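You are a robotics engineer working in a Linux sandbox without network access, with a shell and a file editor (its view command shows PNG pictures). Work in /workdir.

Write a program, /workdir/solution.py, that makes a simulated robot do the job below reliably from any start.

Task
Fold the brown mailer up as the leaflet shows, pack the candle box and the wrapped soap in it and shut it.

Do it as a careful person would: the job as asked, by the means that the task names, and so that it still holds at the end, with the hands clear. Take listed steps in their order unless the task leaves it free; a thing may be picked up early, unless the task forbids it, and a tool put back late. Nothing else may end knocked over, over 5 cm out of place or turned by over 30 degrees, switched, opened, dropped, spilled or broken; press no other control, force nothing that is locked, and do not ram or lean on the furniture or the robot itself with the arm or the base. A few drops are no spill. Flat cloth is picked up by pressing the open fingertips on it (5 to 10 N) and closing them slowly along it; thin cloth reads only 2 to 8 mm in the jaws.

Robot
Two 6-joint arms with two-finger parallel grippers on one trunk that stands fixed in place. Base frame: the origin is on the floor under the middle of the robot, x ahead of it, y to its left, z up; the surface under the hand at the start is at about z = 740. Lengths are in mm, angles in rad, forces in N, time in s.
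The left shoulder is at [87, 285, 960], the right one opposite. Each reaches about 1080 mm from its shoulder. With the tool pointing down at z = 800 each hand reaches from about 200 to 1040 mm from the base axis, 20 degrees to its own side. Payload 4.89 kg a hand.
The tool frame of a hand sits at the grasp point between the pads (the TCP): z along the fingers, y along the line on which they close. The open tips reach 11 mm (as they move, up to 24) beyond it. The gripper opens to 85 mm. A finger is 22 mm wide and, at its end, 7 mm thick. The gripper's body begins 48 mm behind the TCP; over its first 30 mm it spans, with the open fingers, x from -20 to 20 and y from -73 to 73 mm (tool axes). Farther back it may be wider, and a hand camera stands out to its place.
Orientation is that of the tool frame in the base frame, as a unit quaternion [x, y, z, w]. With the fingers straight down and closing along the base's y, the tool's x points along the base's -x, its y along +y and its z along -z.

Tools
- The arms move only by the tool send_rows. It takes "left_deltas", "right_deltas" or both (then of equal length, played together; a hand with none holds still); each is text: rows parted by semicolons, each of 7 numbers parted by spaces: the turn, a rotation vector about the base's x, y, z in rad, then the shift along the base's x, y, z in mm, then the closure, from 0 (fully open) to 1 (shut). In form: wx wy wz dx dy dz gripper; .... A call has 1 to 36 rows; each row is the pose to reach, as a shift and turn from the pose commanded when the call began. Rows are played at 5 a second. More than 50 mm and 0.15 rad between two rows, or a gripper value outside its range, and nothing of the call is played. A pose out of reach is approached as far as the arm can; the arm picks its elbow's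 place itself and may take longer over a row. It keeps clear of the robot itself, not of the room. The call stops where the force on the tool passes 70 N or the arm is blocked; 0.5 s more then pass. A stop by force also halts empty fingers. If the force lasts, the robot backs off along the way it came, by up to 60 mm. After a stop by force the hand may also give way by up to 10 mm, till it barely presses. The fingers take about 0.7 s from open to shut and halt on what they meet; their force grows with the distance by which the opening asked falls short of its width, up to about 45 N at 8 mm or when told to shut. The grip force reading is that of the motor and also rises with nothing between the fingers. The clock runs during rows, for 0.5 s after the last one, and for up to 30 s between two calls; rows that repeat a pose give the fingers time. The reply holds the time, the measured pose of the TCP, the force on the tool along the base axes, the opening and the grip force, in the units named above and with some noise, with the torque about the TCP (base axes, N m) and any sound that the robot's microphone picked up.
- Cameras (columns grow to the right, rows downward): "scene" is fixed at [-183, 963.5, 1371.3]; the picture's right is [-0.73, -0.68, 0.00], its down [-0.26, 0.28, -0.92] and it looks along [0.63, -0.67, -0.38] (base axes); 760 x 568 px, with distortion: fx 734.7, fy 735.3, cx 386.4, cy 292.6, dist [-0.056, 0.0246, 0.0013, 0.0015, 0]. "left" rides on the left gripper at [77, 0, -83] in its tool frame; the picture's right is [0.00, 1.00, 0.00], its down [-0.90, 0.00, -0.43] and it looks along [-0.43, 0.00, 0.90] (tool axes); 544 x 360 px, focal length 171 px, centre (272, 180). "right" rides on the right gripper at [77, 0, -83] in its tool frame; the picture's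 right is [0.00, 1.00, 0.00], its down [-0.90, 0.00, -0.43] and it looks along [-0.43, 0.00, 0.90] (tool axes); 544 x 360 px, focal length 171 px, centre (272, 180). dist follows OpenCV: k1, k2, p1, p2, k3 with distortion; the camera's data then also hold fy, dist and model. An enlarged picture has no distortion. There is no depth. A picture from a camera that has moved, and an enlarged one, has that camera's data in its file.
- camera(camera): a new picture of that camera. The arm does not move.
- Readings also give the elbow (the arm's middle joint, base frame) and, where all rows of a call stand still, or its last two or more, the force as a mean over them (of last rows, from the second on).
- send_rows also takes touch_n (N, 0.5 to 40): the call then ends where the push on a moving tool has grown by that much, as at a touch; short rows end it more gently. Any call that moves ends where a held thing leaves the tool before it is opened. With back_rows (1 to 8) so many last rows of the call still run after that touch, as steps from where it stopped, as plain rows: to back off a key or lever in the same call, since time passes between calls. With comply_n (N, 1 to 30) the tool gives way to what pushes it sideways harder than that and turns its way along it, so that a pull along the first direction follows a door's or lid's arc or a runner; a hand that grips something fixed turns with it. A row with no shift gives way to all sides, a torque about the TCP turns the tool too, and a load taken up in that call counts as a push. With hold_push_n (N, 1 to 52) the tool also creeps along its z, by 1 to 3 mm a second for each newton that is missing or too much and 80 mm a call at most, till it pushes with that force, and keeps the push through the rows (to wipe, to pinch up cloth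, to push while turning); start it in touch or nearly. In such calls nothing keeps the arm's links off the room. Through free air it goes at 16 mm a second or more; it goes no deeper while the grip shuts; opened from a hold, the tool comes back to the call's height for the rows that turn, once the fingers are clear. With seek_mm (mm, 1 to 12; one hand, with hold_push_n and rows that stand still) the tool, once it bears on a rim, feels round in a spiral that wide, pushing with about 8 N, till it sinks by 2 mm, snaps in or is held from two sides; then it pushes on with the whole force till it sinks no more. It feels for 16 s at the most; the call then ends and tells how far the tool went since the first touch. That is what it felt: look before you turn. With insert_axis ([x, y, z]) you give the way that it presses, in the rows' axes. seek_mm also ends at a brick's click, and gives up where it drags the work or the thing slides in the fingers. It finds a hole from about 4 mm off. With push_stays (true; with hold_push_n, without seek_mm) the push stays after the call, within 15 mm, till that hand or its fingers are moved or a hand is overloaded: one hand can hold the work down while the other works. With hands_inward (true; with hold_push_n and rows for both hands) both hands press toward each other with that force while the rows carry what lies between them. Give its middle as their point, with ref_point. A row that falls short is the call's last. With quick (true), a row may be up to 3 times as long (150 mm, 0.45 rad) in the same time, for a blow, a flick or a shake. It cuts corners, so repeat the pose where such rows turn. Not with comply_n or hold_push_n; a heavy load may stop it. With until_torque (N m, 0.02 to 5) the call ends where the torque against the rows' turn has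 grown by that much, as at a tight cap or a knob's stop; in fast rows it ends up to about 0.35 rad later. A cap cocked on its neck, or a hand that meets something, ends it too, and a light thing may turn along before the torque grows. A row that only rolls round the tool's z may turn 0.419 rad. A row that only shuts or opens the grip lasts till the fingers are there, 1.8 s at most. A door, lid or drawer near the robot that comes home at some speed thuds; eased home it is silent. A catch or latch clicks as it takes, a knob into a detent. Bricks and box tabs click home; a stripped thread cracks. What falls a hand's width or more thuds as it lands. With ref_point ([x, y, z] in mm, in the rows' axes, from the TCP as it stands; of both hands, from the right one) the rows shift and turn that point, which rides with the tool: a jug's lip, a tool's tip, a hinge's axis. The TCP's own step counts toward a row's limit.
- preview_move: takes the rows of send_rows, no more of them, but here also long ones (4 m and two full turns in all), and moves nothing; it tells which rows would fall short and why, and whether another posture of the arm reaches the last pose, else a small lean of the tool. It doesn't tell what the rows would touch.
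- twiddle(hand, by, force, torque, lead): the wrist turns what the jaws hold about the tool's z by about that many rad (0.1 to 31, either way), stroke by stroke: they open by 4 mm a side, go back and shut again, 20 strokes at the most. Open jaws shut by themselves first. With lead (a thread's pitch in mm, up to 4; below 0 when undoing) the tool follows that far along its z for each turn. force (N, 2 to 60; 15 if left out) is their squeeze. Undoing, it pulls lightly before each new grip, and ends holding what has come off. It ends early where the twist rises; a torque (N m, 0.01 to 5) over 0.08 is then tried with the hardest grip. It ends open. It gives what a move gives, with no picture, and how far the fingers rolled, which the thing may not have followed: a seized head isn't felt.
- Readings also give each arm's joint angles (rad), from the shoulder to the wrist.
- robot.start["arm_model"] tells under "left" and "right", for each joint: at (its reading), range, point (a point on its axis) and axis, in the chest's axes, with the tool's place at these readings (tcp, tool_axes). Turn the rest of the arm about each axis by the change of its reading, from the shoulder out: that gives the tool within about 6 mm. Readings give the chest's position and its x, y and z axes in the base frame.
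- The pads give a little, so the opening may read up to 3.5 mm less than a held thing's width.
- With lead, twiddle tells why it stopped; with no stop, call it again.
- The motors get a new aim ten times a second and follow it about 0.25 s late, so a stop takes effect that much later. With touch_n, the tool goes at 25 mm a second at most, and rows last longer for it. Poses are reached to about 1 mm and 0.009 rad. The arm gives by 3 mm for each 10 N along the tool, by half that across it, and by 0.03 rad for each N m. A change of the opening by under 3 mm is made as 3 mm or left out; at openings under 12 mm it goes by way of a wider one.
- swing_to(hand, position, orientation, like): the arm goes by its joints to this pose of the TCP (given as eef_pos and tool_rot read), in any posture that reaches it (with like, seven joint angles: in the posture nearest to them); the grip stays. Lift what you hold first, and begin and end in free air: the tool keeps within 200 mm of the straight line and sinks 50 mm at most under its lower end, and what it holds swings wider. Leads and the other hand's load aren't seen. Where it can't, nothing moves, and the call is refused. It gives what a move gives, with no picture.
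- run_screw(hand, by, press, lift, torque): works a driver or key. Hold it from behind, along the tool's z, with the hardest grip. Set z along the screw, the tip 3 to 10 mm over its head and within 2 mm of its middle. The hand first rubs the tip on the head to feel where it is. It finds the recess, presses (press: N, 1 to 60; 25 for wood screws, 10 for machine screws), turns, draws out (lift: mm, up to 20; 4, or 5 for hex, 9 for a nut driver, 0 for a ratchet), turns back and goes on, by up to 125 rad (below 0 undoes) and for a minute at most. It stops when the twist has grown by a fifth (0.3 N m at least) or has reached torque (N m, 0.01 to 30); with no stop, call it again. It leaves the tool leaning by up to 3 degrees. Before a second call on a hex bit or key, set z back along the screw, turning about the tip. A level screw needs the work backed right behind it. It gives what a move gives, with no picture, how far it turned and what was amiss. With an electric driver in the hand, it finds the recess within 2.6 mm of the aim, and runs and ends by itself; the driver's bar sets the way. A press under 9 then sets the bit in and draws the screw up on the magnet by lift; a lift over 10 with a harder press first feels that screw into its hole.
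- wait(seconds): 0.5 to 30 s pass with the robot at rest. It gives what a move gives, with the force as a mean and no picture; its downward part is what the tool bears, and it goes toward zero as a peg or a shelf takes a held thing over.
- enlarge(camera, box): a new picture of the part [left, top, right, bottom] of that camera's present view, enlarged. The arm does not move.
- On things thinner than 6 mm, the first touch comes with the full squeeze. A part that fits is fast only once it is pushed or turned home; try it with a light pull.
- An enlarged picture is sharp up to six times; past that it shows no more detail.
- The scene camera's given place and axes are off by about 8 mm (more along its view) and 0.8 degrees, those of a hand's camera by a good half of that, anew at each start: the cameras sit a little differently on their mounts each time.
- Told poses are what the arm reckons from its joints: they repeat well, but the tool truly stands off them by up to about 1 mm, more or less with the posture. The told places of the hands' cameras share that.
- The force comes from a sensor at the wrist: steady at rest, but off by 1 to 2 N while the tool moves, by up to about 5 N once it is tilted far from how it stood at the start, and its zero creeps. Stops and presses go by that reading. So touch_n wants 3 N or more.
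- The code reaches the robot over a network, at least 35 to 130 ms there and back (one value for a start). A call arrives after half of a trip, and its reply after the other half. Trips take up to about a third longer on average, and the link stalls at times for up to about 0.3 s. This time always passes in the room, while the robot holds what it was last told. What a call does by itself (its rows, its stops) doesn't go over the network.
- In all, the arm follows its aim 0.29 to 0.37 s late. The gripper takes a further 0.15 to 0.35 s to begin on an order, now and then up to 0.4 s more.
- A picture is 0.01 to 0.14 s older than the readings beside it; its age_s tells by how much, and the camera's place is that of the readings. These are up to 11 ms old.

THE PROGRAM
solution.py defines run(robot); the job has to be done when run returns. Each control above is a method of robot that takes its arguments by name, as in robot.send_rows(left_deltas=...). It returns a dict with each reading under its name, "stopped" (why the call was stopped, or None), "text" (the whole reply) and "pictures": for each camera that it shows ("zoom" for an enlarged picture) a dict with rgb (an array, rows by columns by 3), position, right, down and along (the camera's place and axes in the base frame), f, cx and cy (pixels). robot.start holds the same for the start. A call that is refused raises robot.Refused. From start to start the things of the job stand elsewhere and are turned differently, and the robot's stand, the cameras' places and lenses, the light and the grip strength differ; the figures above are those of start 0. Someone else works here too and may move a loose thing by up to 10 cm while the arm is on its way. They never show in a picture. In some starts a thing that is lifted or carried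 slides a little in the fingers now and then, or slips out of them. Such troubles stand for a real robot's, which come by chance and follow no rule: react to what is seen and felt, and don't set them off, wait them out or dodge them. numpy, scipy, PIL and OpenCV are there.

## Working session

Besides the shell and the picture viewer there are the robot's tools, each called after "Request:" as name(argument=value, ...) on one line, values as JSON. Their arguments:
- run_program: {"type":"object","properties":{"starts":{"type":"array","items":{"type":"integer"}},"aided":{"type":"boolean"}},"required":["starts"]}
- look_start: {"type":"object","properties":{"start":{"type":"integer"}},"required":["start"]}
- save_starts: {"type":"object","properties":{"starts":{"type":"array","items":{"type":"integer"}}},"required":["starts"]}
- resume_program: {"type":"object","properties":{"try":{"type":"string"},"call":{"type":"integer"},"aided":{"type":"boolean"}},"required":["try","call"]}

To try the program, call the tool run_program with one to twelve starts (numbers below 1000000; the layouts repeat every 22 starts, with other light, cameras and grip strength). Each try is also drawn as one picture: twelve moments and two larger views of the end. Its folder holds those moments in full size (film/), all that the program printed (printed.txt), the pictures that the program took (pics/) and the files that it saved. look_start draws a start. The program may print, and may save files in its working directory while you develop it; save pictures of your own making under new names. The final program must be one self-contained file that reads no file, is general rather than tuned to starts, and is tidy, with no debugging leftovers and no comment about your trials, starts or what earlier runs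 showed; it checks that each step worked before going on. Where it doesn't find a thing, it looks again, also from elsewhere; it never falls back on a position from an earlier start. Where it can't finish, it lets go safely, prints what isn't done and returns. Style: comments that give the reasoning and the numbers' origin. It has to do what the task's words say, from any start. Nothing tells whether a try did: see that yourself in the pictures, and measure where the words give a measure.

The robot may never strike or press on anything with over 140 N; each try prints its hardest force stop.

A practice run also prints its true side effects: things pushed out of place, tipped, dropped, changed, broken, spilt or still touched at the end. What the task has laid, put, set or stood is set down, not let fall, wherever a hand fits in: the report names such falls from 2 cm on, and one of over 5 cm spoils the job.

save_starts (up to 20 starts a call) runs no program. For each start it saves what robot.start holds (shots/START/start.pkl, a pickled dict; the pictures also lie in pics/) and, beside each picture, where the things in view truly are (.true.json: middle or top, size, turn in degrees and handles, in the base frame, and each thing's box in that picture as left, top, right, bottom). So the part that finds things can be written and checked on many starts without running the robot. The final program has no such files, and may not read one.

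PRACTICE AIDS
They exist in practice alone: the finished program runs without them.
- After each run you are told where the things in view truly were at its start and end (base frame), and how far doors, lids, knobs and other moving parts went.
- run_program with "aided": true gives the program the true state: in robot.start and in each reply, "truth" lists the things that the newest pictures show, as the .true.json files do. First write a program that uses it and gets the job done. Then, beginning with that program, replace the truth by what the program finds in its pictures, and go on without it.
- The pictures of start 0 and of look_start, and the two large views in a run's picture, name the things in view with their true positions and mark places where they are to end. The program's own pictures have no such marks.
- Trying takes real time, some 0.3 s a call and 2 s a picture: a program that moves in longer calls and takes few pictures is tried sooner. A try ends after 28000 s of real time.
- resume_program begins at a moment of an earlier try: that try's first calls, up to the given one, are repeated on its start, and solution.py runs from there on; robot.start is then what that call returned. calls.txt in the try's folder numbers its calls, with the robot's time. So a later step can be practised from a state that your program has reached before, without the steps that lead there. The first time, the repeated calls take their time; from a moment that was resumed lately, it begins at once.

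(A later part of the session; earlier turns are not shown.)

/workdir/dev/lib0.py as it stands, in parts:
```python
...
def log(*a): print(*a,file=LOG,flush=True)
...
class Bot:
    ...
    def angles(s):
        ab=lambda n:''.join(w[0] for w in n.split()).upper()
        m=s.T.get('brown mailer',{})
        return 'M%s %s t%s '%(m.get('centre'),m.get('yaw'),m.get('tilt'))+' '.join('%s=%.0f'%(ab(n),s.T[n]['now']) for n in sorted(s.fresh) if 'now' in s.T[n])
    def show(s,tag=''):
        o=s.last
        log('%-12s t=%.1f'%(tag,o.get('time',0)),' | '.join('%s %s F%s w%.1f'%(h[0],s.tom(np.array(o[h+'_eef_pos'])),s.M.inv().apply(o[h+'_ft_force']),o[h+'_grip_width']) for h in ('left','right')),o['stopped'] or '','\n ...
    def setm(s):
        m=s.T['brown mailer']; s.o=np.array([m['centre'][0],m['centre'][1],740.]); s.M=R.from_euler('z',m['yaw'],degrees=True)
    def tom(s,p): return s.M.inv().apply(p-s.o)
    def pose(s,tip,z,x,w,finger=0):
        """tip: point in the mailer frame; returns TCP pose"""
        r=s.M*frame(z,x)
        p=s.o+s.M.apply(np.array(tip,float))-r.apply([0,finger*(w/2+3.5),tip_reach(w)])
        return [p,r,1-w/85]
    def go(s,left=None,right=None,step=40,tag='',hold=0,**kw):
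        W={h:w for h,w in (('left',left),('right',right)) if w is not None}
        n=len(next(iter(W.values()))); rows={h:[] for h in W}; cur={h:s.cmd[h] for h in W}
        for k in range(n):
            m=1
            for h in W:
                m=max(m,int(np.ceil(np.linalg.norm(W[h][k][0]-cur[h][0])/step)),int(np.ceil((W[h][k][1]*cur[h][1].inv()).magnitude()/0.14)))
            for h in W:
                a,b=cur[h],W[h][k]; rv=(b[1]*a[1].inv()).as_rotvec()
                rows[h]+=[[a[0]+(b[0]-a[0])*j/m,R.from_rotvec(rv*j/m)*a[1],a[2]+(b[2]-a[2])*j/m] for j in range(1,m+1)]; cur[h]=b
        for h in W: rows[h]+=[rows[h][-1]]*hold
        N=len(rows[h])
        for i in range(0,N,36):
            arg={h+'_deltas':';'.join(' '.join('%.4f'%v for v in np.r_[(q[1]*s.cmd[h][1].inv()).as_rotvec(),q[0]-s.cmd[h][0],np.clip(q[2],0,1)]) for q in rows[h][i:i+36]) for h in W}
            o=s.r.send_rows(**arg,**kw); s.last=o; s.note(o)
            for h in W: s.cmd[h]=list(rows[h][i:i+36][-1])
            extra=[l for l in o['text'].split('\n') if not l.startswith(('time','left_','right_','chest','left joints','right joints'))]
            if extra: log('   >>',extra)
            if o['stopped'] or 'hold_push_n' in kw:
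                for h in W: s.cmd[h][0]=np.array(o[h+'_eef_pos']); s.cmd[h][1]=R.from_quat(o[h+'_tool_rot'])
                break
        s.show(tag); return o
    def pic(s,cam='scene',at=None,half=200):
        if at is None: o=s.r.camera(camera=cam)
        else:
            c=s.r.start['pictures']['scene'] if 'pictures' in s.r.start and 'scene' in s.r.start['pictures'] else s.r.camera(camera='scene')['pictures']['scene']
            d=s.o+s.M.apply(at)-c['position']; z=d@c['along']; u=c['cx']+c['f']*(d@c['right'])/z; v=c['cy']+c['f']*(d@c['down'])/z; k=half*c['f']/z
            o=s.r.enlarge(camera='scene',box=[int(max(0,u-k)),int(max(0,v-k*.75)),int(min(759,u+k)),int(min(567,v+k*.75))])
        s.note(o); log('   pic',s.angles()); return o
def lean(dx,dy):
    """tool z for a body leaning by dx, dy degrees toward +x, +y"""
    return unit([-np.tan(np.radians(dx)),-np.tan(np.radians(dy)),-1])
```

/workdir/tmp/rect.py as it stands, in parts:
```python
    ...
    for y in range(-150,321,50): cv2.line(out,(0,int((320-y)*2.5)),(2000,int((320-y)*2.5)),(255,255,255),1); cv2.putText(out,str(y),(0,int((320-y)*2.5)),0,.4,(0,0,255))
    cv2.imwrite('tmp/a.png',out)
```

```bash
cd /workdir; d=$(ls -d runs/* | tail -1); ls $d $d/pics; cat $d/log.txt
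```

```text
runs/005_start2:
calls.txt
film
film.png
log.txt
pics
printed.txt
solution.py

runs/005_start2/pics:
000_left.json
000_left.png
000_right.json
000_right.png
000_scene.json
000_scene.png
003_zoom.json
003_zoom.png
013_zoom.json
013_zoom.png
029_zoom.json
029_zoom.png
start        t=0.0 l [-168.5 -113.4  279.1] F[0. 0. 0.] w85.2 | r [222.1 -73.8 281.1] F[0. 0. 0.] w85.2  
       M[634.0, -88.0, 741.0] -100.0 t0 BW=-0 FW=0 LBE=0 LFE=-0 LIW=0 LOW=0 LWT=0 RBE=0 RFE=-0 RIW=0 ROW=0 RWT=0
over         t=1.9 l [-67.4  28.  121.1] F[-2.4 -0.2  0.5] w0.0 | r [  64.6 -141.6  123. ] F[0.3 0.6 0.1] w0.0  
       M[634.0, -88.0, 741.0] -100.0 t0 BW=-0 FW=0 LBE=0 LFE=-0 LIW=0 LLW=0 LOW=0 LWT=0 L=-0 RFE=-0 ROW=0 RWT=0
low          t=3.2 l [-67.5  28.2  36.8] F[-2.1  0.5  0.3] w0.0 | r [  64.1 -151.5   37.9] F[-0.1  0.5  0.1] w0.0  
       M[634.0, -88.0, 741.0] -100.0 t0 BW=-0 FW=0 LBE=0 LFE=-0 LIW=0 LLW=0 LOW=0 LWT=0 L=-0 RFE=-0 ROW=0 RWT=0
   pic M[634.0, -88.0, 741.0] -100.0 t0 BW=-0 FW=0 LBE=0 LFE=-0 LIW=0 LLW=0 LOW=0 LWT=0 L=-0 RFE=-0 ROW=0 RWT=0
   >> ["stopped in row 8 (right hand): the force on the tool changed by as much as was asked; the commanded pose now lies on the row's line, as far along as the tool got"]
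touch R      t=5.4 l [-67.5  28.1  37. ] F[-2.3  0.2  0.2] w0.0 | r [  64.2 -150.9   26.2] F[-0.1  0.4  0.8] w0.0 stopped in row 8 (right hand): the force on the tool changed by as much as was asked; the commanded pose now lies on the row's line, as far along as the tool got 
       M[634.0, -88.0, 741.0] -100.0 t0 BW=-0 FW=0 LBE=0 LFE=-0 LIW=0 LLW=0 LOW=0 LWT=0 L=-0 RFE=-0 ROW=0 RWT=0
   >> ["stopped in row 7 (left hand): the force on the tool changed by as much as was asked; the commanded pose now lies on the row's line, as far along as the tool got"]
touch L      t=7.4 l [-67.3  28.5  28.3] F[-2.   0.2  2.2] w0.0 | r [  64.2 -150.9   26.2] F[-0.1  0.3  0.5] w0.0 stopped in row 7 (left hand): the force on the tool changed by as much as was asked; the commanded pose now lies on the row's line, as far along as the tool got 
       M[634.0, -88.0, 741.0] -100.0 t0 BW=-0 FW=-0 LBE=0 LFE=0 LIW=-0 LLW=0 LOW=0 LWT=-0 L=0 RFE=0 ROW=-0 RWT=-0
still        t=8.8 l [-67.3  28.5  28.4] F[-1.7  0.6  2.2] w0.0 | r [  64.2 -150.9   26.2] F[-0.1  0.1  0.4] w0.0  
       M[634.0, -88.0, 741.0] -100.0 t0 BW=-0 FW=-0 LBE=0 LFE=0 LIW=0 LLW=0 LOW=-0 LWT=0 L=0 RFE=0 ROW=-0 RWT=0
press        t=10.1 l [-67.3  28.5  27.8] F[-1.9 -0.5  4.6] w0.0 | r [  64.2 -150.9   26.2] F[0.1 0.2 0.7] w0.0  
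       M[634.0, -88.0, 741.0] -100.0 t0 BW=0 FW=-0 LBE=0 LFE=-0 LIW=0 LLW=0 LOW=0 LWT=0 L=0 RFE=0 ROW=-0 RWT=0
press        t=11.4 l [-67.3  28.3  27.5] F[-2.2 -1.4  7.7] w0.0 | r [  64.2 -151.    26.3] F[-0.2  0.3  0.4] w0.0  
       M[634.0, -88.0, 741.0] -100.0 t0 BW=0 FW=-0 LBE=0 LFE=-0 LIW=0 LLW=0 LOW=0 LWT=0 L=0 RFE=0 ROW=-0 RWT=0
press        t=12.7 l [-67.4  28.3  27.4] F[-2.2 -2.5 10.1] w0.0 | r [  64.2 -151.    26.3] F[-0.2  0.5  0.4] w0.0  
       M[634.0, -88.0, 741.0] -100.0 t0 BW=0 FW=-0 LBE=0 LFE=0 LIW=0 LLW=0 LOW=0 LWT=0 L=-0 RFE=0 ROW=-0 RWT=0
up           t=14.0 l [-67.4  28.3  27.4] F[-2.1 -2.7 10.2] w0.0 | r [  64.1 -151.4   27.8] F[-0.2  0.6  0.4] w0.0  
       M[634.0, -88.0, 741.0] -100.0 t0 BW=0 FW=-0 LBE=0 LFE=0 LIW=-0 LLW=0 LOW=0 LWT=-0 L=-0 RFE=0 ROW=-0 RWT=0
   pic M[634.0, -88.0, 741.0] -100.0 t0 BW=0 FW=-0 LBE=0 LFE=0 LIW=-0 LLW=0 LOW=0 LWT=-0 L=-0 RFE=0 ROW=-0 RWT=0
in           t=15.3 l [-67.4  28.3  27.4] F[-2.2 -2.4 10.3] w0.0 | r [  63.8 -149.4   27.8] F[-0.1  0.6  0. ] w0.0  
       M[634.0, -88.0, 741.0] -100.0 t0 BW=0 FW=-0 LBE=0 LFE=0 LIW=-0 LLW=0 LOW=0 LWT=-0 L=-0 RFE=0 ROW=-0 RWT=-0
in           t=16.6 l [-67.3  28.3  27.4] F[-2.3 -2.7 10.3] w0.0 | r [  64.  -148.6   27.8] F[ 0.3  0.5 -0.2] w0.0  
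       M[634.0, -88.0, 741.0] -100.0 t0 BW=0 FW=-0 LBE=0 LFE=0 LIW=-0 LLW=0 LOW=0 LWT=-0 L=-0 RFE=0 ROW=-0 RWT=-0
in           t=17.9 l [-67.3  28.3  27.4] F[-2.1 -2.6 10.2] w0.0 | r [  64.8 -146.9   27.9] F[-0.2  0.3  0.1] w0.0  
       M[634.0, -88.0, 741.0] -100.0 t0 BW=0 FW=-0 LBE=0 LFE=0 LIW=-0 LLW=0 LOW=0 LWT=-0 L=-0 RFE=0 ROW=-0 RWT=-0
in           t=19.2 l [-67.3  28.3  27.4] F[-2.  -2.3 10.1] w0.0 | r [  64.4 -144.9   28.1] F[ 0.2  0.1 -0.2] w0.0  
       M[634.0, -88.0, 741.0] -100.0 t0 BW=0 FW=-0 LBE=0 LFE=0 LIW=-0 LLW=0 LOW=0 LWT=-0 L=-0 RFE=0 ROW=-0 RWT=-0
in           t=20.5 l [-67.3  28.3  27.4] F[-2.1 -2.5 10. ] w0.0 | r [  64.5 -144.    28.2] F[ 0.  -0.2 -0.3] w0.0  
       M[634.0, -88.0, 741.0] -100.0 t0 BW=0 FW=-0 LBE=0 LFE=0 LIW=-0 LLW=0 LOW=0 LWT=-0 L=-0 RFE=0 ROW=-0 RWT=-0
in           t=21.8 l [-67.3  28.3  27.4] F[-2.1 -2.4 10.3] w0.0 | r [  64.1 -142.2   28.3] F[-0.2  0.3 -0.3] w0.0  
       M[634.0, -88.0, 741.0] -100.0 t0 BW=0 FW=-0 LBE=0 LFE=0 LIW=-0 LLW=0 LOW=0 LWT=-0 L=-0 RFE=0 ROW=-0 RWT=-0
in           t=23.0 l [-67.4  28.4  27.4] F[-2.1 -2.3 10.4] w0.0 | r [  64.2 -140.4   27.8] F[-0.1 -0.2  0. ] w0.0  
       M[634.0, -88.0, 741.0] -100.0 t0 BW=0 FW=-0 LBE=0 LFE=0 LIW=-0 LLW=0 LOW=0 LWT=-0 L=-0 RFE=0 ROW=-0 RWT=-0
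in           t=24.3 l [-67.4  28.4  27.4] F[-2.1 -2.2 10.3] w0.0 | r [  64.8 -139.1   27.9] F[-0.1  0.1 -0.3] w0.0  
       M[634.0, -88.0, 741.0] -100.0 t0 BW=0 FW=-0 LBE=0 LFE=0 LIW=-0 LLW=0 LOW=0 LWT=-0 L=-0 RFE=0 ROW=-0 RWT=-0
in           t=25.6 l [-67.4  28.4  27.4] F[-2.1 -2.2 10.3] w0.0 | r [  64.6 -137.3   28.2] F[ 0.2  0.2 -0.3] w0.0  
       M[634.0, -88.0, 741.0] -100.0 t0 BW=0 FW=-0 LBE=0 LFE=0 LIW=-0 LLW=0 LOW=0 LWT=-0 L=-0 RFE=-0 ROW=-0 RWT=-0
in           t=26.9 l [-67.4  28.4  27.4] F[-2.2 -2.1 10.4] w0.0 | r [  64.5 -136.5   28.1] F[ 0.   0.5 -0.4] w0.0  
       M[634.0, -88.0, 741.0] -100.0 t0 BW=0 FW=-0 LBE=0 LFE=0 LIW=-0 LLW=0 LOW=0 LWT=-0 L=-0 RFE=-0 ROW=-0 RWT=-0
in           t=28.2 l [-67.4  28.4  27.4] F[-2.2 -2.1 10.2] w0.0 | r [  64.2 -134.4   28.4] F[-0.1  0.2 -0.4] w0.0  
       M[634.0, -88.0, 741.0] -100.0 t0 BW=0 FW=-0 LBE=0 LFE=0 LIW=-0 LLW=0 LOW=0 LWT=-0 L=-0 RFE=-0 ROW=-0 RWT=-0
in           t=29.5 l [-67.4  28.4  27.4] F[-1.8 -2.  10.2] w0.0 | r [  64.7 -132.8   27.9] F[ 0.2  0.6 -0.4] w0.0  
       M[634.0, -88.0, 741.0] -100.0 t0 BW=0 FW=-0 LBE=0 LFE=0 LIW=-0 LLW=0 LOW=0 LWT=-0 L=-0 RFE=-0 ROW=-0 RWT=-0
   pic M[634.0, -88.0, 741.0] -100.0 t0 BW=0 FW=-0 LBE=0 LFE=0 LIW=-0 LLW=0 LOW=0 LWT=-0 L=-0 RFE=-0 ROW=-0 RWT=-0
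```

```bash
cd /workdir; cat > tmp/sheet.py <<'E'
import cv2,numpy as np,glob,sys,os
# usage: sheet.py [run] [pattern] [cols] [width] [from] [to]
a=sys.argv[1:]
run=a[0] if a and a[0]!='-' else sorted(glob.glob('runs/*'),key=lambda s:int(s[5:].split('_')[0]))[-1]
if not run.startswith('runs'): run=glob.glob('runs/%03d_*'%int(run))[0]
pat=a[1] if len(a)>1 else 'zoom'
cols=int(a[2]) if len(a)>2 else 3
W=int(a[3]) if len(a)>3 else 500
f=sorted(glob.glob(run+'/film/*.png')) if pat=='film' else sorted(glob.glob(run+'/pics/*%s*.png'%pat))
if len(a)>4: f=f[int(a[4]):int(a[5]) if len(a)>5 else None]
ims=[]
H=None
for x in f:
    i=cv2.imread(x); H=H or int(W*i.shape[0]/i.shape[1]); i=cv2.resize(i,(W,H),interpolation=cv2.INTER_AREA); cv2.putText(i,os.path.basename(x)[:-4],(4,16),0,.55,(0,0,255),2); ims.append(i)
while len(ims)%cols: ims.append(ims[0]*0)
cv2.imwrite('tmp/a.png',np.vstack([np.hstack(ims[k:k+cols]) for k in range(0,len(ims),cols)])); print(run,len(f))
E
python3 tmp/sheet.py - zoom 3 600
```

```text
runs/005_start2 3
```

View /workdir/tmp/a.png

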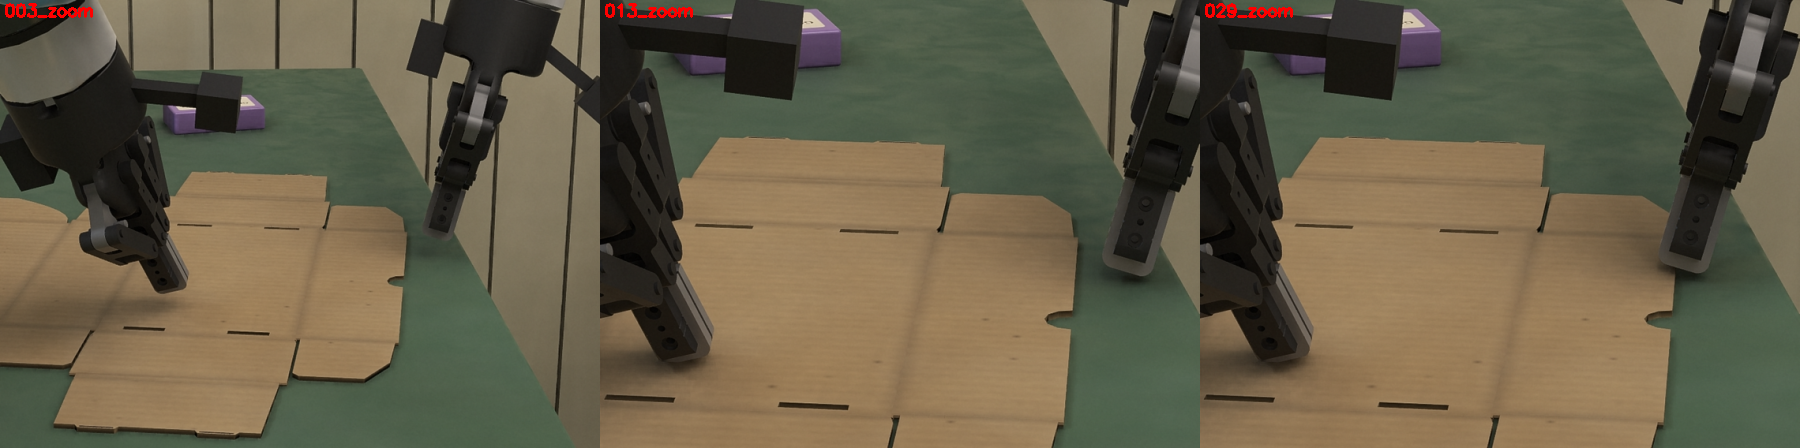

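```bash
cd /workdir; python3 - <<'E'
s=open('dev/lib0.py').read()
s=s.replace("""'%s %s F%s w%.1f'%(h[0],s.tom(np.array(o[h+'_eef_pos'])),s.M.inv().apply(o[h+'_ft_force']),o[h+'_grip_width']) for h in ('left','right')),o['stopped'] or '','\\n      ',s.angles())""",
"""'%s %s F%s w%.0f'%(h[0],s.tom(np.array(o[h+'_eef_pos'])),s.M.inv().apply(o[h+'_ft_force']),o[h+'_grip_width']) for h in s.hands),'STOP' if o['stopped'] else '',s.angles())""")
s=s.replace("s.T={}","s.T={}; s.hands=('left','right')")
s=s.replace("if 'now' in s.T[n])","if 'now' in s.T[n] and abs(s.T[n]['now'])>0.6)")
s=s.replace("if extra: log('   >>',extra)","extra=[l for l in extra if 'changed by as much as was asked' not in l]\n            if extra: log('   >>',extra)")
s=s.replace("'M%s %s t%s '%(m.get('centre'),m.get('yaw'),m.get('tilt'))","'M%s %.0f t%s '%(np.array(m.get('centre')).astype(int),m.get('yaw'),m.get('tilt'))")
s=s.replace("finger*(w/2+3.5)","finger*w/2")
open('dev/lib0.py','w').write(s)
E
cat > dev/e2.py <<'E'
def run(robot):
    b=Bot(robot); b.setm(); b.show('start')
    zl=lean(-20,10)
    zr=lean(0,-8); xr=[1,0,0]   # tool y = z cross x = -Y: finger +1 is the outer one
    P=lambda y,z,zr=zr: b.pose([60,y,z],zr,xr,85,1)
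    b.go(left=[b.pose([-70,20,100],zl,[-1,0,0],0)],right=[P(-130,100)],tag='over')
    b.go(left=[b.pose([-70,20,12],zl,[-1,0,0],0)],right=[P(-130,10)],tag='low')
    b.go(left=[b.pose([-70,20,-5],zl,[-1,0,0],0)],step=2,touch_n=4,tag='touch L')
    c=b.cmd['left']; b.go(left=[[c[0]+[0,0,-8],c[1],c[2]]],hold=2,tag='press')
    b.hands=('right',)
    b.go(right=[P(-130,-5)],step=1.5,touch_n=4,tag='touch R')
    z0=b.tom(b.cmd['right'][0])[2]-b.tom(P(-130,0)[0])[2]; log('z0',z0)
    b.go(right=[P(-130,z0+0.3)],hold=2,tag='up')
    b.go(right=[P(-118,z0+0.3)],step=1,touch_n=4,tag='in')
    y0=b.tom(b.cmd['right'][0])[1]-b.tom(P(0,0)[0])[1]; log('y0',y0)
    b.pic(at=[60,-110,20],half=70)
    r=-y0-61.5-1.0
    for a in (0,3,6,10,15,20):
        t=np.radians(a); b.go(right=[P(-61.5-r*np.cos(t),z0+0.3+r*np.sin(t))],step=2,hold=2,tag='arc %d'%a)
    b.pic(at=[60,-110,20],half=100)
    zz=z0+0.3+r*np.sin(t)
    for y in (-115,-110,-100,-90,-80,-70,-63,-80,-100,-120,-63,-55,-45,-70,-100):
        b.go(right=[P(y,zz)],step=4,hold=2,tag='push %d'%y)
    b.pic(at=[0,-50,50],half=150)
E
cat dev/lib0.py dev/e2.py > solution.py
```

```text
(no output)
```

Request:
run_program(starts=[2], aided=true)

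```text
start 2: the program ran to its end; ended at 54 s after 31 calls; force stops 0; side effects: farm mailer is still touched; picture: runs/006_start2/film.png
truly, at the start (base frame, mm): brown mailer middle [634.0, -88.0, 741.0], turned -100.0 degrees; candle box middle [610.0, 306.0, 749.0], turned 125.0 degrees; brown mailer inside top [638.0, -89.0, 743.0], turned -100.0 degrees; wrapped soap middle [623.0, -494.0, 750.0], turned 11.0 degrees; brown mailer left front ear middle [567.0, 59.0, 741.0], turned to -0.0 degrees (shut 90.0, open 0.0); brown mailer right inner wall middle [597.0, -294.0, 741.0], turned to 0.0 degrees (shut 90.0, open 0.0); brown mailer right wall top middle [603.0, -260.0, 741.0], turned to 0.0 degrees (shut 90.0, open 0.0); brown mailer right front ear middle [520.0, -202.0, 741.0], turned to -0.0 degrees (shut 90.0, open 0.0); brown mailer right outer wall middle [609.0, -226.0, 741.0], turned to 0.0 degrees (shut 90.0, open 0.0); brown mailer left wall top middle [665.0, 84.0, 741.0], turned to 0.0 degrees (shut 90.0, open 0.0); brown mailer left outer wall middle [658.0, 50.0, 741.0], turned to 0.0 degrees (shut 90.0, open 0.0); brown mailer left inner wall middle [671.0, 118.0, 741.0], turned to 0.0 degrees (shut 90.0, open 0.0); brown mailer front wall middle [542.0, -72.0, 741.0], turned to 0.0 degrees (shut 90.0, open 0.0); brown mailer right back ear middle [701.0, -234.0, 741.0], turned to 0.0 degrees (shut 90.0, open 0.0); brown mailer left back ear middle [747.0, 26.0, 741.0], turned to 0.0 degrees (shut 90.0, open 0.0); brown mailer back wall middle [726.0, -104.0, 741.0], turned to -0.0 degrees (shut 90.0, open 0.0)
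truly, at the end (base frame, mm): brown mailer middle [638.0, -88.0, 741.0], turned -99.0 degrees; candle box middle [610.0, 306.0, 749.0], turned 125.0 degrees; brown mailer inside top [642.0, -89.0, 743.0], turned -99.0 degrees; wrapped soap middle [623.0, -494.0, 750.0], turned 11.0 degrees; brown mailer left outer wall middle [660.0, 50.0, 741.0], turned to -0.0 degrees (shut 90.0, open 0.0); brown mailer front wall middle [546.0, -74.0, 741.0], turned to -0.0 degrees (shut 90.0, open 0.0); brown mailer right front ear middle [527.0, -205.0, 742.0], turned to 0.0 degrees (shut 90.0, open 0.0); brown mailer left back ear middle [749.0, 28.0, 742.0], turned to 0.0 degrees (shut 90.0, open 0.0); brown mailer left wall top middle [665.0, 85.0, 741.0], turned to -0.0 degrees (shut 90.0, open 0.0); brown mailer back wall middle [730.0, -103.0, 741.0], turned to -0.0 degrees (shut 90.0, open 0.0); brown mailer right outer wall middle [616.0, -226.0, 741.0], turned to -0.0 degrees (shut 90.0, open 0.0); brown mailer left front ear middle [568.0, 57.0, 742.0], turned to 0.0 degrees (shut 90.0, open 0.0); brown mailer right wall top middle [611.0, -261.0, 741.0], turned to 0.0 degrees (shut 90.0, open 0.0); brown mailer left inner wall middle [670.0, 118.0, 741.0], turned to 0.0 degrees (shut 90.0, open 0.0); brown mailer right inner wall middle [605.0, -295.0, 741.0], turned to 0.0 degrees (shut 90.0, open 0.0); brown mailer left lid wing middle [840.0, 2.0, 742.0], turned to 0.0 degrees (shut 90.0, open 0.0)
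truly, parts that move: brown mailer left front ear turns from 90 (shut) to 0 (open) degrees: -0 at the start, -0 to -0 on the way, 0 at the end; brown mailer right inner wall turns from 90 (shut) to 0 (open) degrees: 0 at the start, 0 to 0 on the way, 0 at the end; brown mailer right wall top turns from 90 (shut) to 0 (open) degrees: 0 at the start, 0 to 0 on the way, 0 at the end; brown mailer right front ear turns from 90 (shut) to 0 (open) degrees: -0 at the start, -0 to -0 on the way, 0 at the end; brown mailer right outer wall turns from 90 (shut) to 0 (open) degrees: 0 at the start, 0 to 0 on the way, -0 at the end; brown mailer left wall top turns from 90 (shut) to 0 (open) degrees: 0 at the start, 0 to 0 on the way, -0 at the end; brown mailer left outer wall turns from 90 (shut) to 0 (open) degrees: 0 at the start, 0 to 0 on the way, -0 at the end; brown mailer left inner wall turns from 90 (shut) to 0 (open) degrees: 0 at the start, 0 to 0 on the way, 0 at the end
```

```bash
cd /workdir; d=$(ls -d runs/* | tail -1); cat $d/log.txt; python3 tmp/sheet.py - zoom 3 600
```

```text
start        t=0.0 l [-168.5 -113.4  279.1] F[0. 0. 0.] w85 | r [222.1 -73.8 281.1] F[0. 0. 0.] w85  M[634 -88 741] -100 t0 
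over         t=3.3 l [-77.8  24.1 122.3] F[-1.7  0.2 -0.2] w0 | r [ 59.9 -90.  116.5] F[0.3 0.2 0.3] w85  M[634 -88 741] -100 t0 
low          t=4.6 l [-77.8  24.6  34.4] F[-1.8 -0.   0.2] w0 | r [ 59.6 -89.   26.5] F[-0.2  0.5  0.5] w85  M[634 -88 741] -100 t0 
touch L      t=6.3 l [-77.6  24.6  29. ] F[-1.9 -0.6  1.5] w0 | r [ 59.7 -89.3  26.6] F[0.  0.3 0.4] w85 STOP M[634 -88 741] -100 t0 
press        t=7.6 l [-77.7  24.7  28.1] F[-2.5 -5.  17.2] w0 | r [ 60.1 -89.6  26.8] F[0.4 0.3 0.3] w85  M[634 -88 741] -100 t0 
touch R      t=10.0 r [ 60.  -89.5  17.5] F[0.3 0.6 1.1] w85 STOP M[634 -88 741] -100 t0 
z0 0.6781304150297274
up           t=11.3 r [ 60.  -89.5  17.6] F[0.4 0.5 0.7] w85  M[634 -88 741] -100 t0 
in           t=14.7 r [ 59.4 -77.4  19.9] F[0.6 0.  3.4] w85 STOP M[637 -88 742] -99 t0 
y0 -117.90785006209231
   pic M[637 -88 742] -99 t0 
arc 0        t=16.2 r [ 59.4 -77.5  19.3] F[-0.  -3.9  9.6] w86  M[637 -88 742] -99 t0 
arc 3        t=17.7 r [ 59.9 -76.7  20.1] F[-1.  -0.4  3.2] w85  M[638 -88 742] -99 t0 
arc 6        t=19.2 r [ 61.1 -76.4  21.1] F[ 0.3  0.1 -0.3] w85  M[638 -88 742] -99 t0 
arc 10       t=20.7 r [ 61.2 -76.2  25.2] F[ 0.   0.3 -0.5] w85  M[638 -88 742] -99 t0 
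arc 15       t=22.4 r [ 60.9 -74.5  29.2] F[ 0.2  0.4 -0.3] w85  M[638 -88 742] -99 t0 
arc 20       t=24.1 r [ 60.8 -73.4  34.3] F[ 0.1  0.6 -0.5] w85  M[638 -88 742] -99 t0 
   pic M[638 -88 742] -99 t0 
push -115    t=25.4 r [ 60.7 -75.2  34.5] F[0.2 0.1 0. ] w85  M[638 -88 742] -99 t0 
push -110    t=26.9 r [ 60.2 -70.   34.4] F[ 0.2  0.2 -0.2] w85  M[638 -88 742] -99 t0 
push -100    t=28.6 r [ 60.5 -60.   34.4] F[ 0.3  0.2 -0.1] w85  M[638 -88 742] -99 t0 
push -90     t=30.2 r [ 60.4 -49.9  34.4] F[ 0.3 -0.1 -0.2] w85  M[638 -88 742] -99 t0 
push -80     t=31.9 r [ 60.4 -39.9  34.7] F[-0.1 -0.  -0.2] w85  M[638 -88 742] -99 t0 
push -70     t=33.6 r [ 60.4 -30.6  34.8] F[ 0.3 -0.2 -0.4] w85  M[638 -88 742] -99 t0 
push -63     t=35.1 r [ 60.8 -23.1  34.8] F[ 0.2 -0.1 -0.2] w85  M[638 -88 742] -99 t0 
push -80     t=37.2 r [ 60.7 -40.   34.7] F[-0.   0.6  0.2] w85  M[638 -88 742] -99 t0 
push -100    t=39.5 r [ 60.6 -60.   34.1] F[ 0.   1.1 -0.3] w85  M[638 -88 741] -99 t0 
push -120    t=41.5 r [ 60.5 -80.5  34.8] F[ 0.1  0.9 -0.1] w85  M[638 -88 741] -99 t0 
push -63     t=45.6 r [ 60.5 -22.8  34.6] F[ 0.2  0.  -0.4] w85  M[638 -88 741] -99 t0 
push -55     t=47.1 r [ 60.7 -14.9  34.3] F[ 0.1  0.1 -0.2] w85  M[638 -88 741] -99 t0 
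push -45     t=48.8 r [60.2 -5.  34.3] F[ 0.3 -0.  -0.1] w85  M[638 -88 741] -99 t0 
push -70     t=51.3 r [ 61.  -29.9  34.6] F[-0.2  0.5 -0.2] w85  M[638 -88 741] -99 t0 
push -100    t=54.0 r [ 60.6 -60.3  33.9] F[-0.3  0.9 -0.1] w85  M[638 -88 741] -99 t0 
   pic M[638 -88 741] -99 t0 
runs/006_start2 3
```

View /workdir/tmp/a.png

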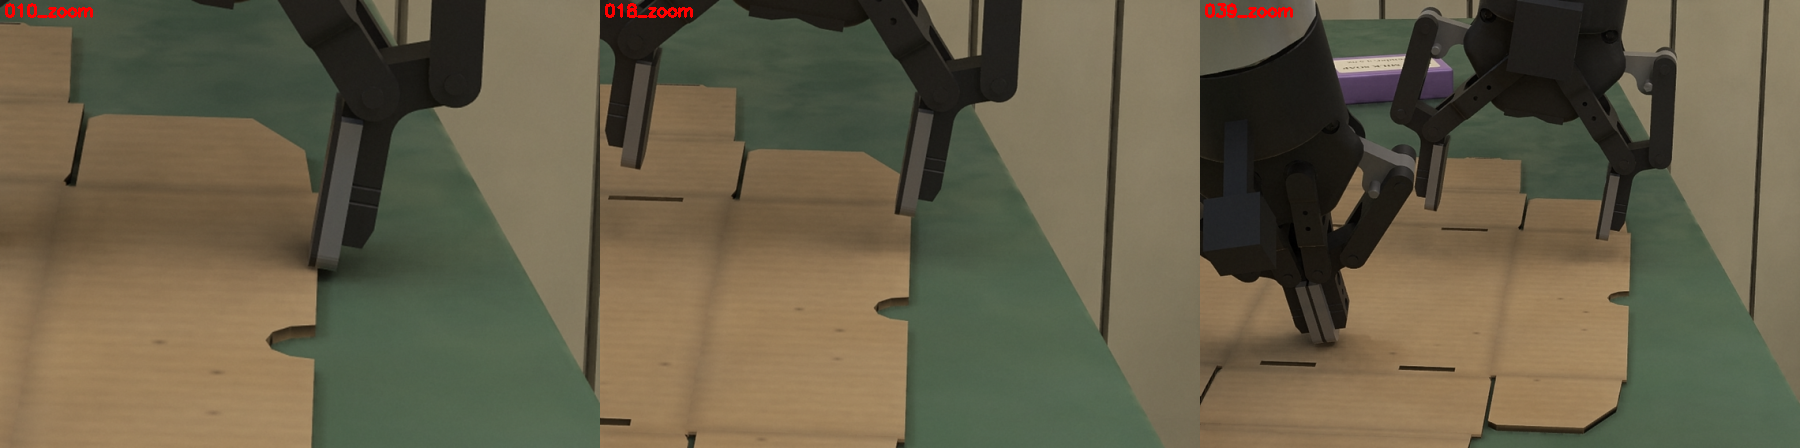

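```bash
cd /workdir; cat > dev/e3.py <<'E'
def run(robot):
    b=Bot(robot); b.setm(); b.show('start')
    zl=lean(-25,0)
    H=lambda z: b.pose([-60,0,z],zl,[-1,0,0],85)
    V=[('inner3',lambda y,z: b.pose([45,y,z],lean(0,-3),[1,0,0],85,1)),
       ('outer',lambda y,z: b.pose([45,y-7,z],lean(0,1),[1,0,0],0,0)),
       ('side',lambda y,z: b.pose([45,y-11,z],lean(0,1),[0,-1,0],0,0))]
    b.go(left=[H(100)],right=[V[0][1](-130,100)],tag='over')
    b.go(left=[H(14)],tag='low')
    b.go(left=[H(-5)],step=2,touch_n=4,tag='touch L')
    c=b.cmd['left']; b.go(left=[[c[0]+[0,0,-12],c[1],c[2]]],hold=2,tag='press')
    b.hands=('right',)
    for name,P in V:
        log(name); b.setm()
        b.go(right=[P(-135,90),P(-130,8)],tag='low')
        b.go(right=[P(-130,-5)],step=1.5,touch_n=4,tag='touch R')
        z0=b.tom(b.cmd['right'][0])[2]-b.tom(P(-130,0)[0])[2]; log('z0',z0)
        for y in np.arange(-128,-115,1.):
            o=b.go(right=[P(y,z0)],hold=2,tag='in %.0f'%y)
            if b.M.inv().apply(o['right_ft_force'])[1]<-6: break
        b.pic(at=[45,-120,10],half=50)
        r=-y-61.5
        for a in (1,2,3,4,6,10,15):
            t=np.radians(a); b.go(right=[P(-61.5-r*np.cos(t),z0+r*np.sin(t))],step=2,hold=2,tag='arc %d'%a)
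        b.pic(at=[45,-120,10],half=70)
        b.go(right=[P(-140,z0+r*np.sin(t)),P(-140,90)],tag='off')
E
cat dev/lib0.py dev/e3.py > solution.py
```

```text
(no output)
```

Request:
run_program(starts=[2], aided=true)

```text
start 2: the program ran to its end; ended at 104 s after 79 calls; force stops 0; side effects: farm mailer is still touched; picture: runs/007_start2/film.png
truly, at the start (base frame, mm): brown mailer middle [634.0, -88.0, 741.0], turned -100.0 degrees; candle box middle [610.0, 306.0, 749.0], turned 125.0 degrees; brown mailer inside top [638.0, -89.0, 743.0], turned -100.0 degrees; wrapped soap middle [623.0, -494.0, 750.0], turned 11.0 degrees; brown mailer left front ear middle [567.0, 59.0, 741.0], turned to -0.0 degrees (shut 90.0, open 0.0); brown mailer right inner wall middle [597.0, -294.0, 741.0], turned to 0.0 degrees (shut 90.0, open 0.0); brown mailer right wall top middle [603.0, -260.0, 741.0], turned to 0.0 degrees (shut 90.0, open 0.0); brown mailer right front ear middle [520.0, -202.0, 741.0], turned to -0.0 degrees (shut 90.0, open 0.0); brown mailer right outer wall middle [609.0, -226.0, 741.0], turned to 0.0 degrees (shut 90.0, open 0.0); brown mailer left wall top middle [665.0, 84.0, 741.0], turned to 0.0 degrees (shut 90.0, open 0.0); brown mailer left outer wall middle [658.0, 50.0, 741.0], turned to 0.0 degrees (shut 90.0, open 0.0); brown mailer left inner wall middle [671.0, 118.0, 741.0], turned to 0.0 degrees (shut 90.0, open 0.0); brown mailer front wall middle [542.0, -72.0, 741.0], turned to 0.0 degrees (shut 90.0, open 0.0); brown mailer right back ear middle [701.0, -234.0, 741.0], turned to 0.0 degrees (shut 90.0, open 0.0); brown mailer left back ear middle [747.0, 26.0, 741.0], turned to 0.0 degrees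 (shut 90.0, open 0.0); brown mailer back wall middle [726.0, -104.0, 741.0], turned to -0.0 degrees (shut 90.0, open 0.0)
truly, at the end (base frame, mm): brown mailer middle [654.0, -84.0, 742.0], turned -94.0 degrees; candle box middle [610.0, 306.0, 749.0], turned 125.0 degrees; brown mailer inside top [658.0, -84.0, 743.0], turned -94.0 degrees; wrapped soap middle [623.0, -494.0, 750.0], turned 11.0 degrees; brown mailer left outer wall middle [665.0, 56.0, 742.0], turned to 0.0 degrees (shut 90.0, open 0.0); brown mailer front wall middle [562.0, -77.0, 742.0], turned to 0.0 degrees (shut 90.0, open 0.0); brown mailer left front ear middle [573.0, 55.0, 742.0], turned to 0.0 degrees (shut 90.0, open 0.0); brown mailer left wall top middle [667.0, 91.0, 742.0], turned to -0.0 degrees (shut 90.0, open 0.0); brown mailer back wall middle [747.0, -91.0, 742.0], turned to -0.0 degrees (shut 90.0, open 0.0); brown mailer left back ear middle [756.0, 42.0, 742.0], turned to 0.0 degrees (shut 90.0, open 0.0); brown mailer left inner wall middle [670.0, 125.0, 742.0], turned to -0.0 degrees (shut 90.0, open 0.0); brown mailer right front ear middle [553.0, -209.0, 742.0], turned to 0.0 degrees (shut 90.0, open 0.0); brown mailer right outer wall middle [644.0, -223.0, 742.0], turned to 0.0 degrees (shut 90.0, open 0.0); brown mailer lid middle [838.0, -97.0, 742.0], turned to 0.0 degrees (shut 90.0, open 0.0); brown mailer left lid wing middle [848.0, 23.0, 742.0], turned to 0.0 degrees (shut 90.0, open 0.0); brown mailer right back ear middle [736.0, -223.0, 742.0], turned to 0.0 degrees (shut 90.0, open 0.0)
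truly, parts that move: brown mailer left front ear turns from 90 (shut) to 0 (open) degrees: -0 at the start, -0 to -0 on the way, 0 at the end; brown mailer right inner wall turns from 90 (shut) to 0 (open) degrees: 0 at the start, 0 to 0 on the way, -0 at the end; brown mailer right wall top turns from 90 (shut) to 0 (open) degrees: 0 at the start, 0 to 0 on the way, -0 at the end; brown mailer right front ear turns from 90 (shut) to 0 (open) degrees: -0 at the start, -0 to -0 on the way, 0 at the end; brown mailer right outer wall turns from 90 (shut) to 0 (open) degrees: 0 at the start, 0 to 0 on the way, 0 at the end; brown mailer left wall top turns from 90 (shut) to 0 (open) degrees: 0 at the start, 0 to 0 on the way, -0 at the end; brown mailer left outer wall turns from 90 (shut) to 0 (open) degrees: 0 at the start, 0 to 0 on the way, 0 at the end; brown mailer left inner wall turns from 90 (shut) to 0 (open) degrees: 0 at the start, 0 to 0 on the way, -0 at the end
```

```bash
cd /workdir; d=$(ls -d runs/* | tail -1); cat $d/log.txt; python3 tmp/sheet.py - zoom 3 500
```

```text
start        t=0.0 l [-168.5 -113.4  279.1] F[0. 0. 0.] w85 | r [222.1 -73.8 281.1] F[0. 0. 0.] w85  M[634 -88 741] -100 t0 
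over         t=3.3 l [-64.5   0.  109.8] F[-1.7 -0.3 -1.8] w85 | r [ 45.1 -87.9 113.2] F[ 0.6  0.3 -0.1] w85  M[634 -88 741] -100 t0 
low          t=4.6 l [-64.4   0.5  24.4] F[-2.  -0.3 -1.1] w85 | r [ 45.2 -88.1 113.5] F[0.5 0.1 0. ] w85  M[634 -88 741] -100 t0 
touch L      t=6.3 l [-64.4   0.4  17.1] F[-1.8 -0.3 -0.2] w85 | r [ 45.2 -88.1 113.5] F[0.7 0.3 0.4] w85 STOP M[634 -88 741] -100 t0 
press        t=7.6 l [-64.1   0.6  16.2] F[-2.1 -7.1 24.7] w86 | r [ 45.6 -88.7 113.8] F[0.5 0.1 0.2] w85  M[634 -88 741] -100 t0 
inner3
low          t=9.1 r [ 45.  -88.   21.8] F[0.1 0.1 0.3] w85  M[634 -88 741] -100 t0 
touch R      t=11.3 r [ 45.2 -87.7  13.5] F[0.2 0.3 1. ] w85 STOP M[634 -88 741] -100 t0 
z0 0.2766141877056043
in -128      t=12.6 r [ 44.9 -87.2  13.5] F[ 0.5 -1.1  2.4] w85  M[634 -88 741] -100 t0 
in -127      t=13.9 r [ 44.7 -85.5  13.9] F[ 0.2 -0.1  0.3] w85  M[634 -88 741] -100 t0 
in -126      t=15.2 r [ 44.8 -85.   13.5] F[ 0.2 -1.1  2.1] w85  M[634 -88 741] -100 t0 
in -125      t=16.5 r [ 45.6 -83.6  13.7] F[-0.5  0.   0.2] w85  M[634 -88 741] -100 t0 
in -124      t=17.8 r [ 45.6 -83.1  13.6] F[-0.1 -1.2  2.1] w85  M[634 -88 741] -100 t0 
in -123      t=19.1 r [ 45.5 -81.6  13.5] F[ 0.  -1.3  0.2] w85  M[634 -88 741] -100 t0 
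in -122      t=20.4 r [ 45.4 -81.3  13.4] F[ 0.9 -2.7  2.1] w85  M[635 -88 741] -100 t0 
in -121      t=21.6 r [ 45.3 -80.   13.5] F[ 0.4 -0.4  1.7] w85  M[636 -88 741] -100 t0 
in -120      t=22.9 r [ 45.4 -79.5  13.6] F[ 1.  -2.6  0. ] w85  M[636 -87 741] -99 t0 
in -119      t=24.2 r [ 45.5 -77.5  13.7] F[ 1.3 -2.5  0.3] w85  M[638 -87 741] -99 t0 
in -118      t=25.5 r [ 45.5 -77.2  13.4] F[ 1.1 -2.9  1.2] w85  M[638 -87 741] -99 t0 
in -117      t=26.8 r [ 45.6 -75.5  13.8] F[ 1.4 -2.2  0.3] w85  M[640 -87 741] -98 t0 
in -116      t=28.1 r [ 45.6 -75.3  13.5] F[ 1.2 -3.3  1.9] w85  M[640 -87 741] -98 t0 
   pic M[640 -87 741] -98 t0 
arc 1        t=29.4 r [ 45.6 -74.6  14.4] F[ 1.6 -2.  -0.8] w85  M[640 -87 741] -98 t0 
arc 2        t=30.7 r [ 45.7 -74.5  15.3] F[ 0.5 -0.6 -0.7] w85  M[640 -87 741] -98 t0 FW=1
arc 3        t=32.0 r [ 45.6 -74.6  16.4] F[ 0.1  0.3 -0.2] w85  M[640 -87 741] -98 t0 FW=1
arc 4        t=33.3 r [ 45.4 -74.3  17.1] F[ 0.3  0.1 -0.1] w85  M[640 -87 741] -98 t0 FW=1
arc 6        t=34.6 r [ 45.4 -74.4  19.1] F[-0.2  0.5 -0.4] w85  M[640 -87 741] -98 t0 FW=1
arc 10       t=36.1 r [ 45.5 -73.8  22.9] F[ 0.1  0.3 -0.4] w85  M[640 -87 741] -98 t0 FW=1
arc 15       t=37.7 r [ 45.2 -72.8  26.7] F[-0.1  0.3 -0.9] w85  M[640 -87 741] -98 t0 FW=1
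   pic M[640 -87 741] -98 t0 FW=1
off          t=39.1 r [ 45.3 -98.5 103.1] F[ 0.   0.3 -0.1] w85  M[640 -87 741] -98 t0 FW=1
outer
low          t=40.6 r [  45.4 -137.4   31.7] F[-0.   0.2  0.4] w0  M[640 -87 741] -98 t0 FW=1
touch R      t=42.6 r [  45.5 -137.5   24.1] F[0.1 0.4 0.4] w0 STOP M[640 -87 741] -98 t0 FW=1
z0 -0.13266077120272257
in -128      t=43.9 r [  45.  -134.    24.3] F[0.4 0.2 0.2] w0  M[640 -87 742] -98 t0 FW=1
in -127      t=45.2 r [  45.  -133.3   24.3] F[0.3 0.1 0.2] w0  M[640 -87 742] -98 t0 FW=1
in -126      t=46.5 r [  45.  -132.3   24.2] F[ 0.1  0.  -0.4] w0  M[640 -87 742] -98 t0 FW=1
in -125      t=47.7 r [  45.  -131.1   24.5] F[ 0.4 -0.   0.1] w0  M[640 -87 741] -98 t0 FW=1
in -124      t=49.0 r [  44.8 -130.4   24.4] F[ 0.6 -0.   0. ] w0  M[640 -87 741] -98 t0 FW=1
in -123      t=50.3 r [  44.6 -128.9   24.4] F[ 0.8 -0.8 -0.1] w0  M[641 -87 742] -98 t0 FW=1
in -122      t=51.6 r [  44.8 -127.8   24.4] F[ 0.8 -0.7 -0.1] w0  M[642 -86 742] -98 t0 FW=1
in -121      t=52.9 r [  44.5 -126.8   24.5] F[ 0.9 -0.3  0. ] w0  M[643 -86 742] -98 t0 
in -120      t=54.2 r [  44.5 -126.    24.5] F[ 0.2 -0.4  0. ] w0  M[643 -86 742] -97 t0 
in -119      t=55.5 r [  44.5 -125.    24.3] F[ 0.3 -0.2  0.2] w0  M[644 -86 742] -97 t0 
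in -118      t=56.7 r [  44.4 -124.2   24.6] F[ 0.5 -0.5  0.4] w0  M[645 -86 742] -97 t0 
in -117      t=58.0 r [  44.2 -123.3   24.5] F[ 0.3 -0.3  0.2] w0  M[646 -86 742] -97 t0 
in -116      t=59.3 r [  44.3 -121.8   24.3] F[ 0.1 -0.3  0. ] w0  M[647 -85 742] -96 t0 
   pic M[647 -85 742] -96 t0 
arc 1        t=60.6 r [  44.3 -121.8   25.3] F[0.1 0.1 0. ] w0  M[647 -85 742] -96 t0 
arc 2        t=61.9 r [  44.2 -122.    26.4] F[-0.1  0.2 -0.2] w0  M[647 -85 742] -96 t0 
arc 3        t=63.2 r [  44.3 -121.9   27.5] F[-0.1  0.4 -0.5] w0  M[647 -85 742] -96 t0 
arc 4        t=64.5 r [  44.2 -121.9   28.5] F[-0.   0.2 -0.5] w0  M[647 -85 742] -96 t0 
arc 6        t=65.8 r [  44.2 -121.8   29.5] F[ 0.   0.4 -0.4] w0  M[647 -85 742] -96 t0 
arc 10       t=67.3 r [  44.  -120.8   33.2] F[ 0.1 -0.2 -0.2] w0  M[647 -85 742] -96 t0 
arc 15       t=69.0 r [  44.  -119.8   38.3] F[ 0.1  0.2 -0.3] w0  M[647 -85 742] -96 t0 
   pic M[647 -85 742] -96 t0 
off          t=70.3 r [  44.4 -146.2  115. ] F[ 0.4  0.2 -0.2] w0  M[647 -85 742] -96 t0 
side
low          t=73.8 r [  44.1 -139.7   32.3] F[ 0.4 -0.4  0.3] w0  M[647 -85 742] -96 t0 
touch R      t=75.9 r [  43.8 -139.9   24.4] F[0.3 0.  0.5] w0 STOP M[647 -85 742] -96 t0 
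z0 0.16733922879723195
in -128      t=77.2 r [  45.7 -138.7   24.4] F[-0.1 -0.   0.6] w0  M[647 -85 742] -96 t0 
in -127      t=78.5 r [  45.9 -137.7   24.4] F[ 0.1 -0.2  0.1] w0  M[647 -85 742] -96 t0 
in -126      t=79.8 r [  45.9 -136.9   24.3] F[ 0.2 -0.3 -0.3] w0  M[647 -85 742] -96 t0 
in -125      t=81.0 r [  45.7 -135.8   24.3] F[-0.1 -0.1  0. ] w0  M[647 -85 742] -96 t0 
in -124      t=82.3 r [  45.8 -134.7   24.3] F[-0.   0.1 -0.3] w0  M[647 -85 742] -96 t0 
in -123      t=83.6 r [  45.9 -133.9   24.4] F[ 0.4 -0.6  0.1] w0  M[648 -85 742] -96 t0 
in -122      t=84.9 r [  45.9 -133.    24.5] F[ 0.3 -0.1 -0.4] w0  M[649 -85 742] -96 t0 
in -121      t=86.2 r [  45.8 -131.2   24.6] F[ 0.  -0.4 -0.3] w0  M[650 -85 742] -95 t0 
in -120      t=87.5 r [  45.5 -130.6   24.6] F[ 0.4 -0.5  0. ] w0  M[651 -85 742] -95 t0 
in -119      t=88.7 r [  45.5 -129.5   24.6] F[0.2 0.  0.2] w0  M[652 -84 742] -95 t0 
in -118      t=90.0 r [  45.7 -128.3   24.8] F[ 0.3 -0.7  0.3] w0  M[652 -84 742] -95 t0 
in -117      t=91.3 r [  45.6 -127.6   24.7] F[ 0.5 -0.6  0.3] w0  M[653 -84 742] -95 t0 
in -116      t=92.6 r [  45.4 -126.2   24.5] F[ 0.5 -0.4  0.5] w0  M[654 -84 742] -94 t0 
   pic M[654 -84 742] -94 t0 
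arc 1        t=93.9 r [  45.5 -126.2   25.5] F[0.2 0.  0.1] w0  M[654 -84 742] -94 t0 
arc 2        t=95.2 r [  45.5 -126.    26.4] F[ 0.1 -0.1  0. ] w0  M[654 -84 742] -94 t0 
arc 3        t=96.5 r [  45.6 -126.1   27.4] F[ 0.2 -0.2 -0.3] w0  M[654 -84 742] -94 t0 
arc 4        t=97.8 r [  45.7 -126.4   28.6] F[0.5 0.1 0. ] w0  M[654 -84 742] -94 t0 
arc 6        t=99.1 r [  45.5 -126.1   30.2] F[ 0.1  0.2 -0.3] w0  M[654 -84 742] -94 t0 
arc 10       t=100.5 r [  45.6 -125.8   34.3] F[ 0.1 -0.3 -0.1] w0  M[654 -84 742] -94 t0 
arc 15       t=102.2 r [  45.4 -124.5   38.3] F[ 0.5  0.1 -0.4] w0  M[654 -84 742] -94 t0 
   pic M[654 -84 742] -94 t0 
off          t=103.6 r [  45.5 -151.   113.9] F[ 0.4  0.3 -0.5] w0  M[654 -84 742] -94 t0 
runs/007_start2 6
```

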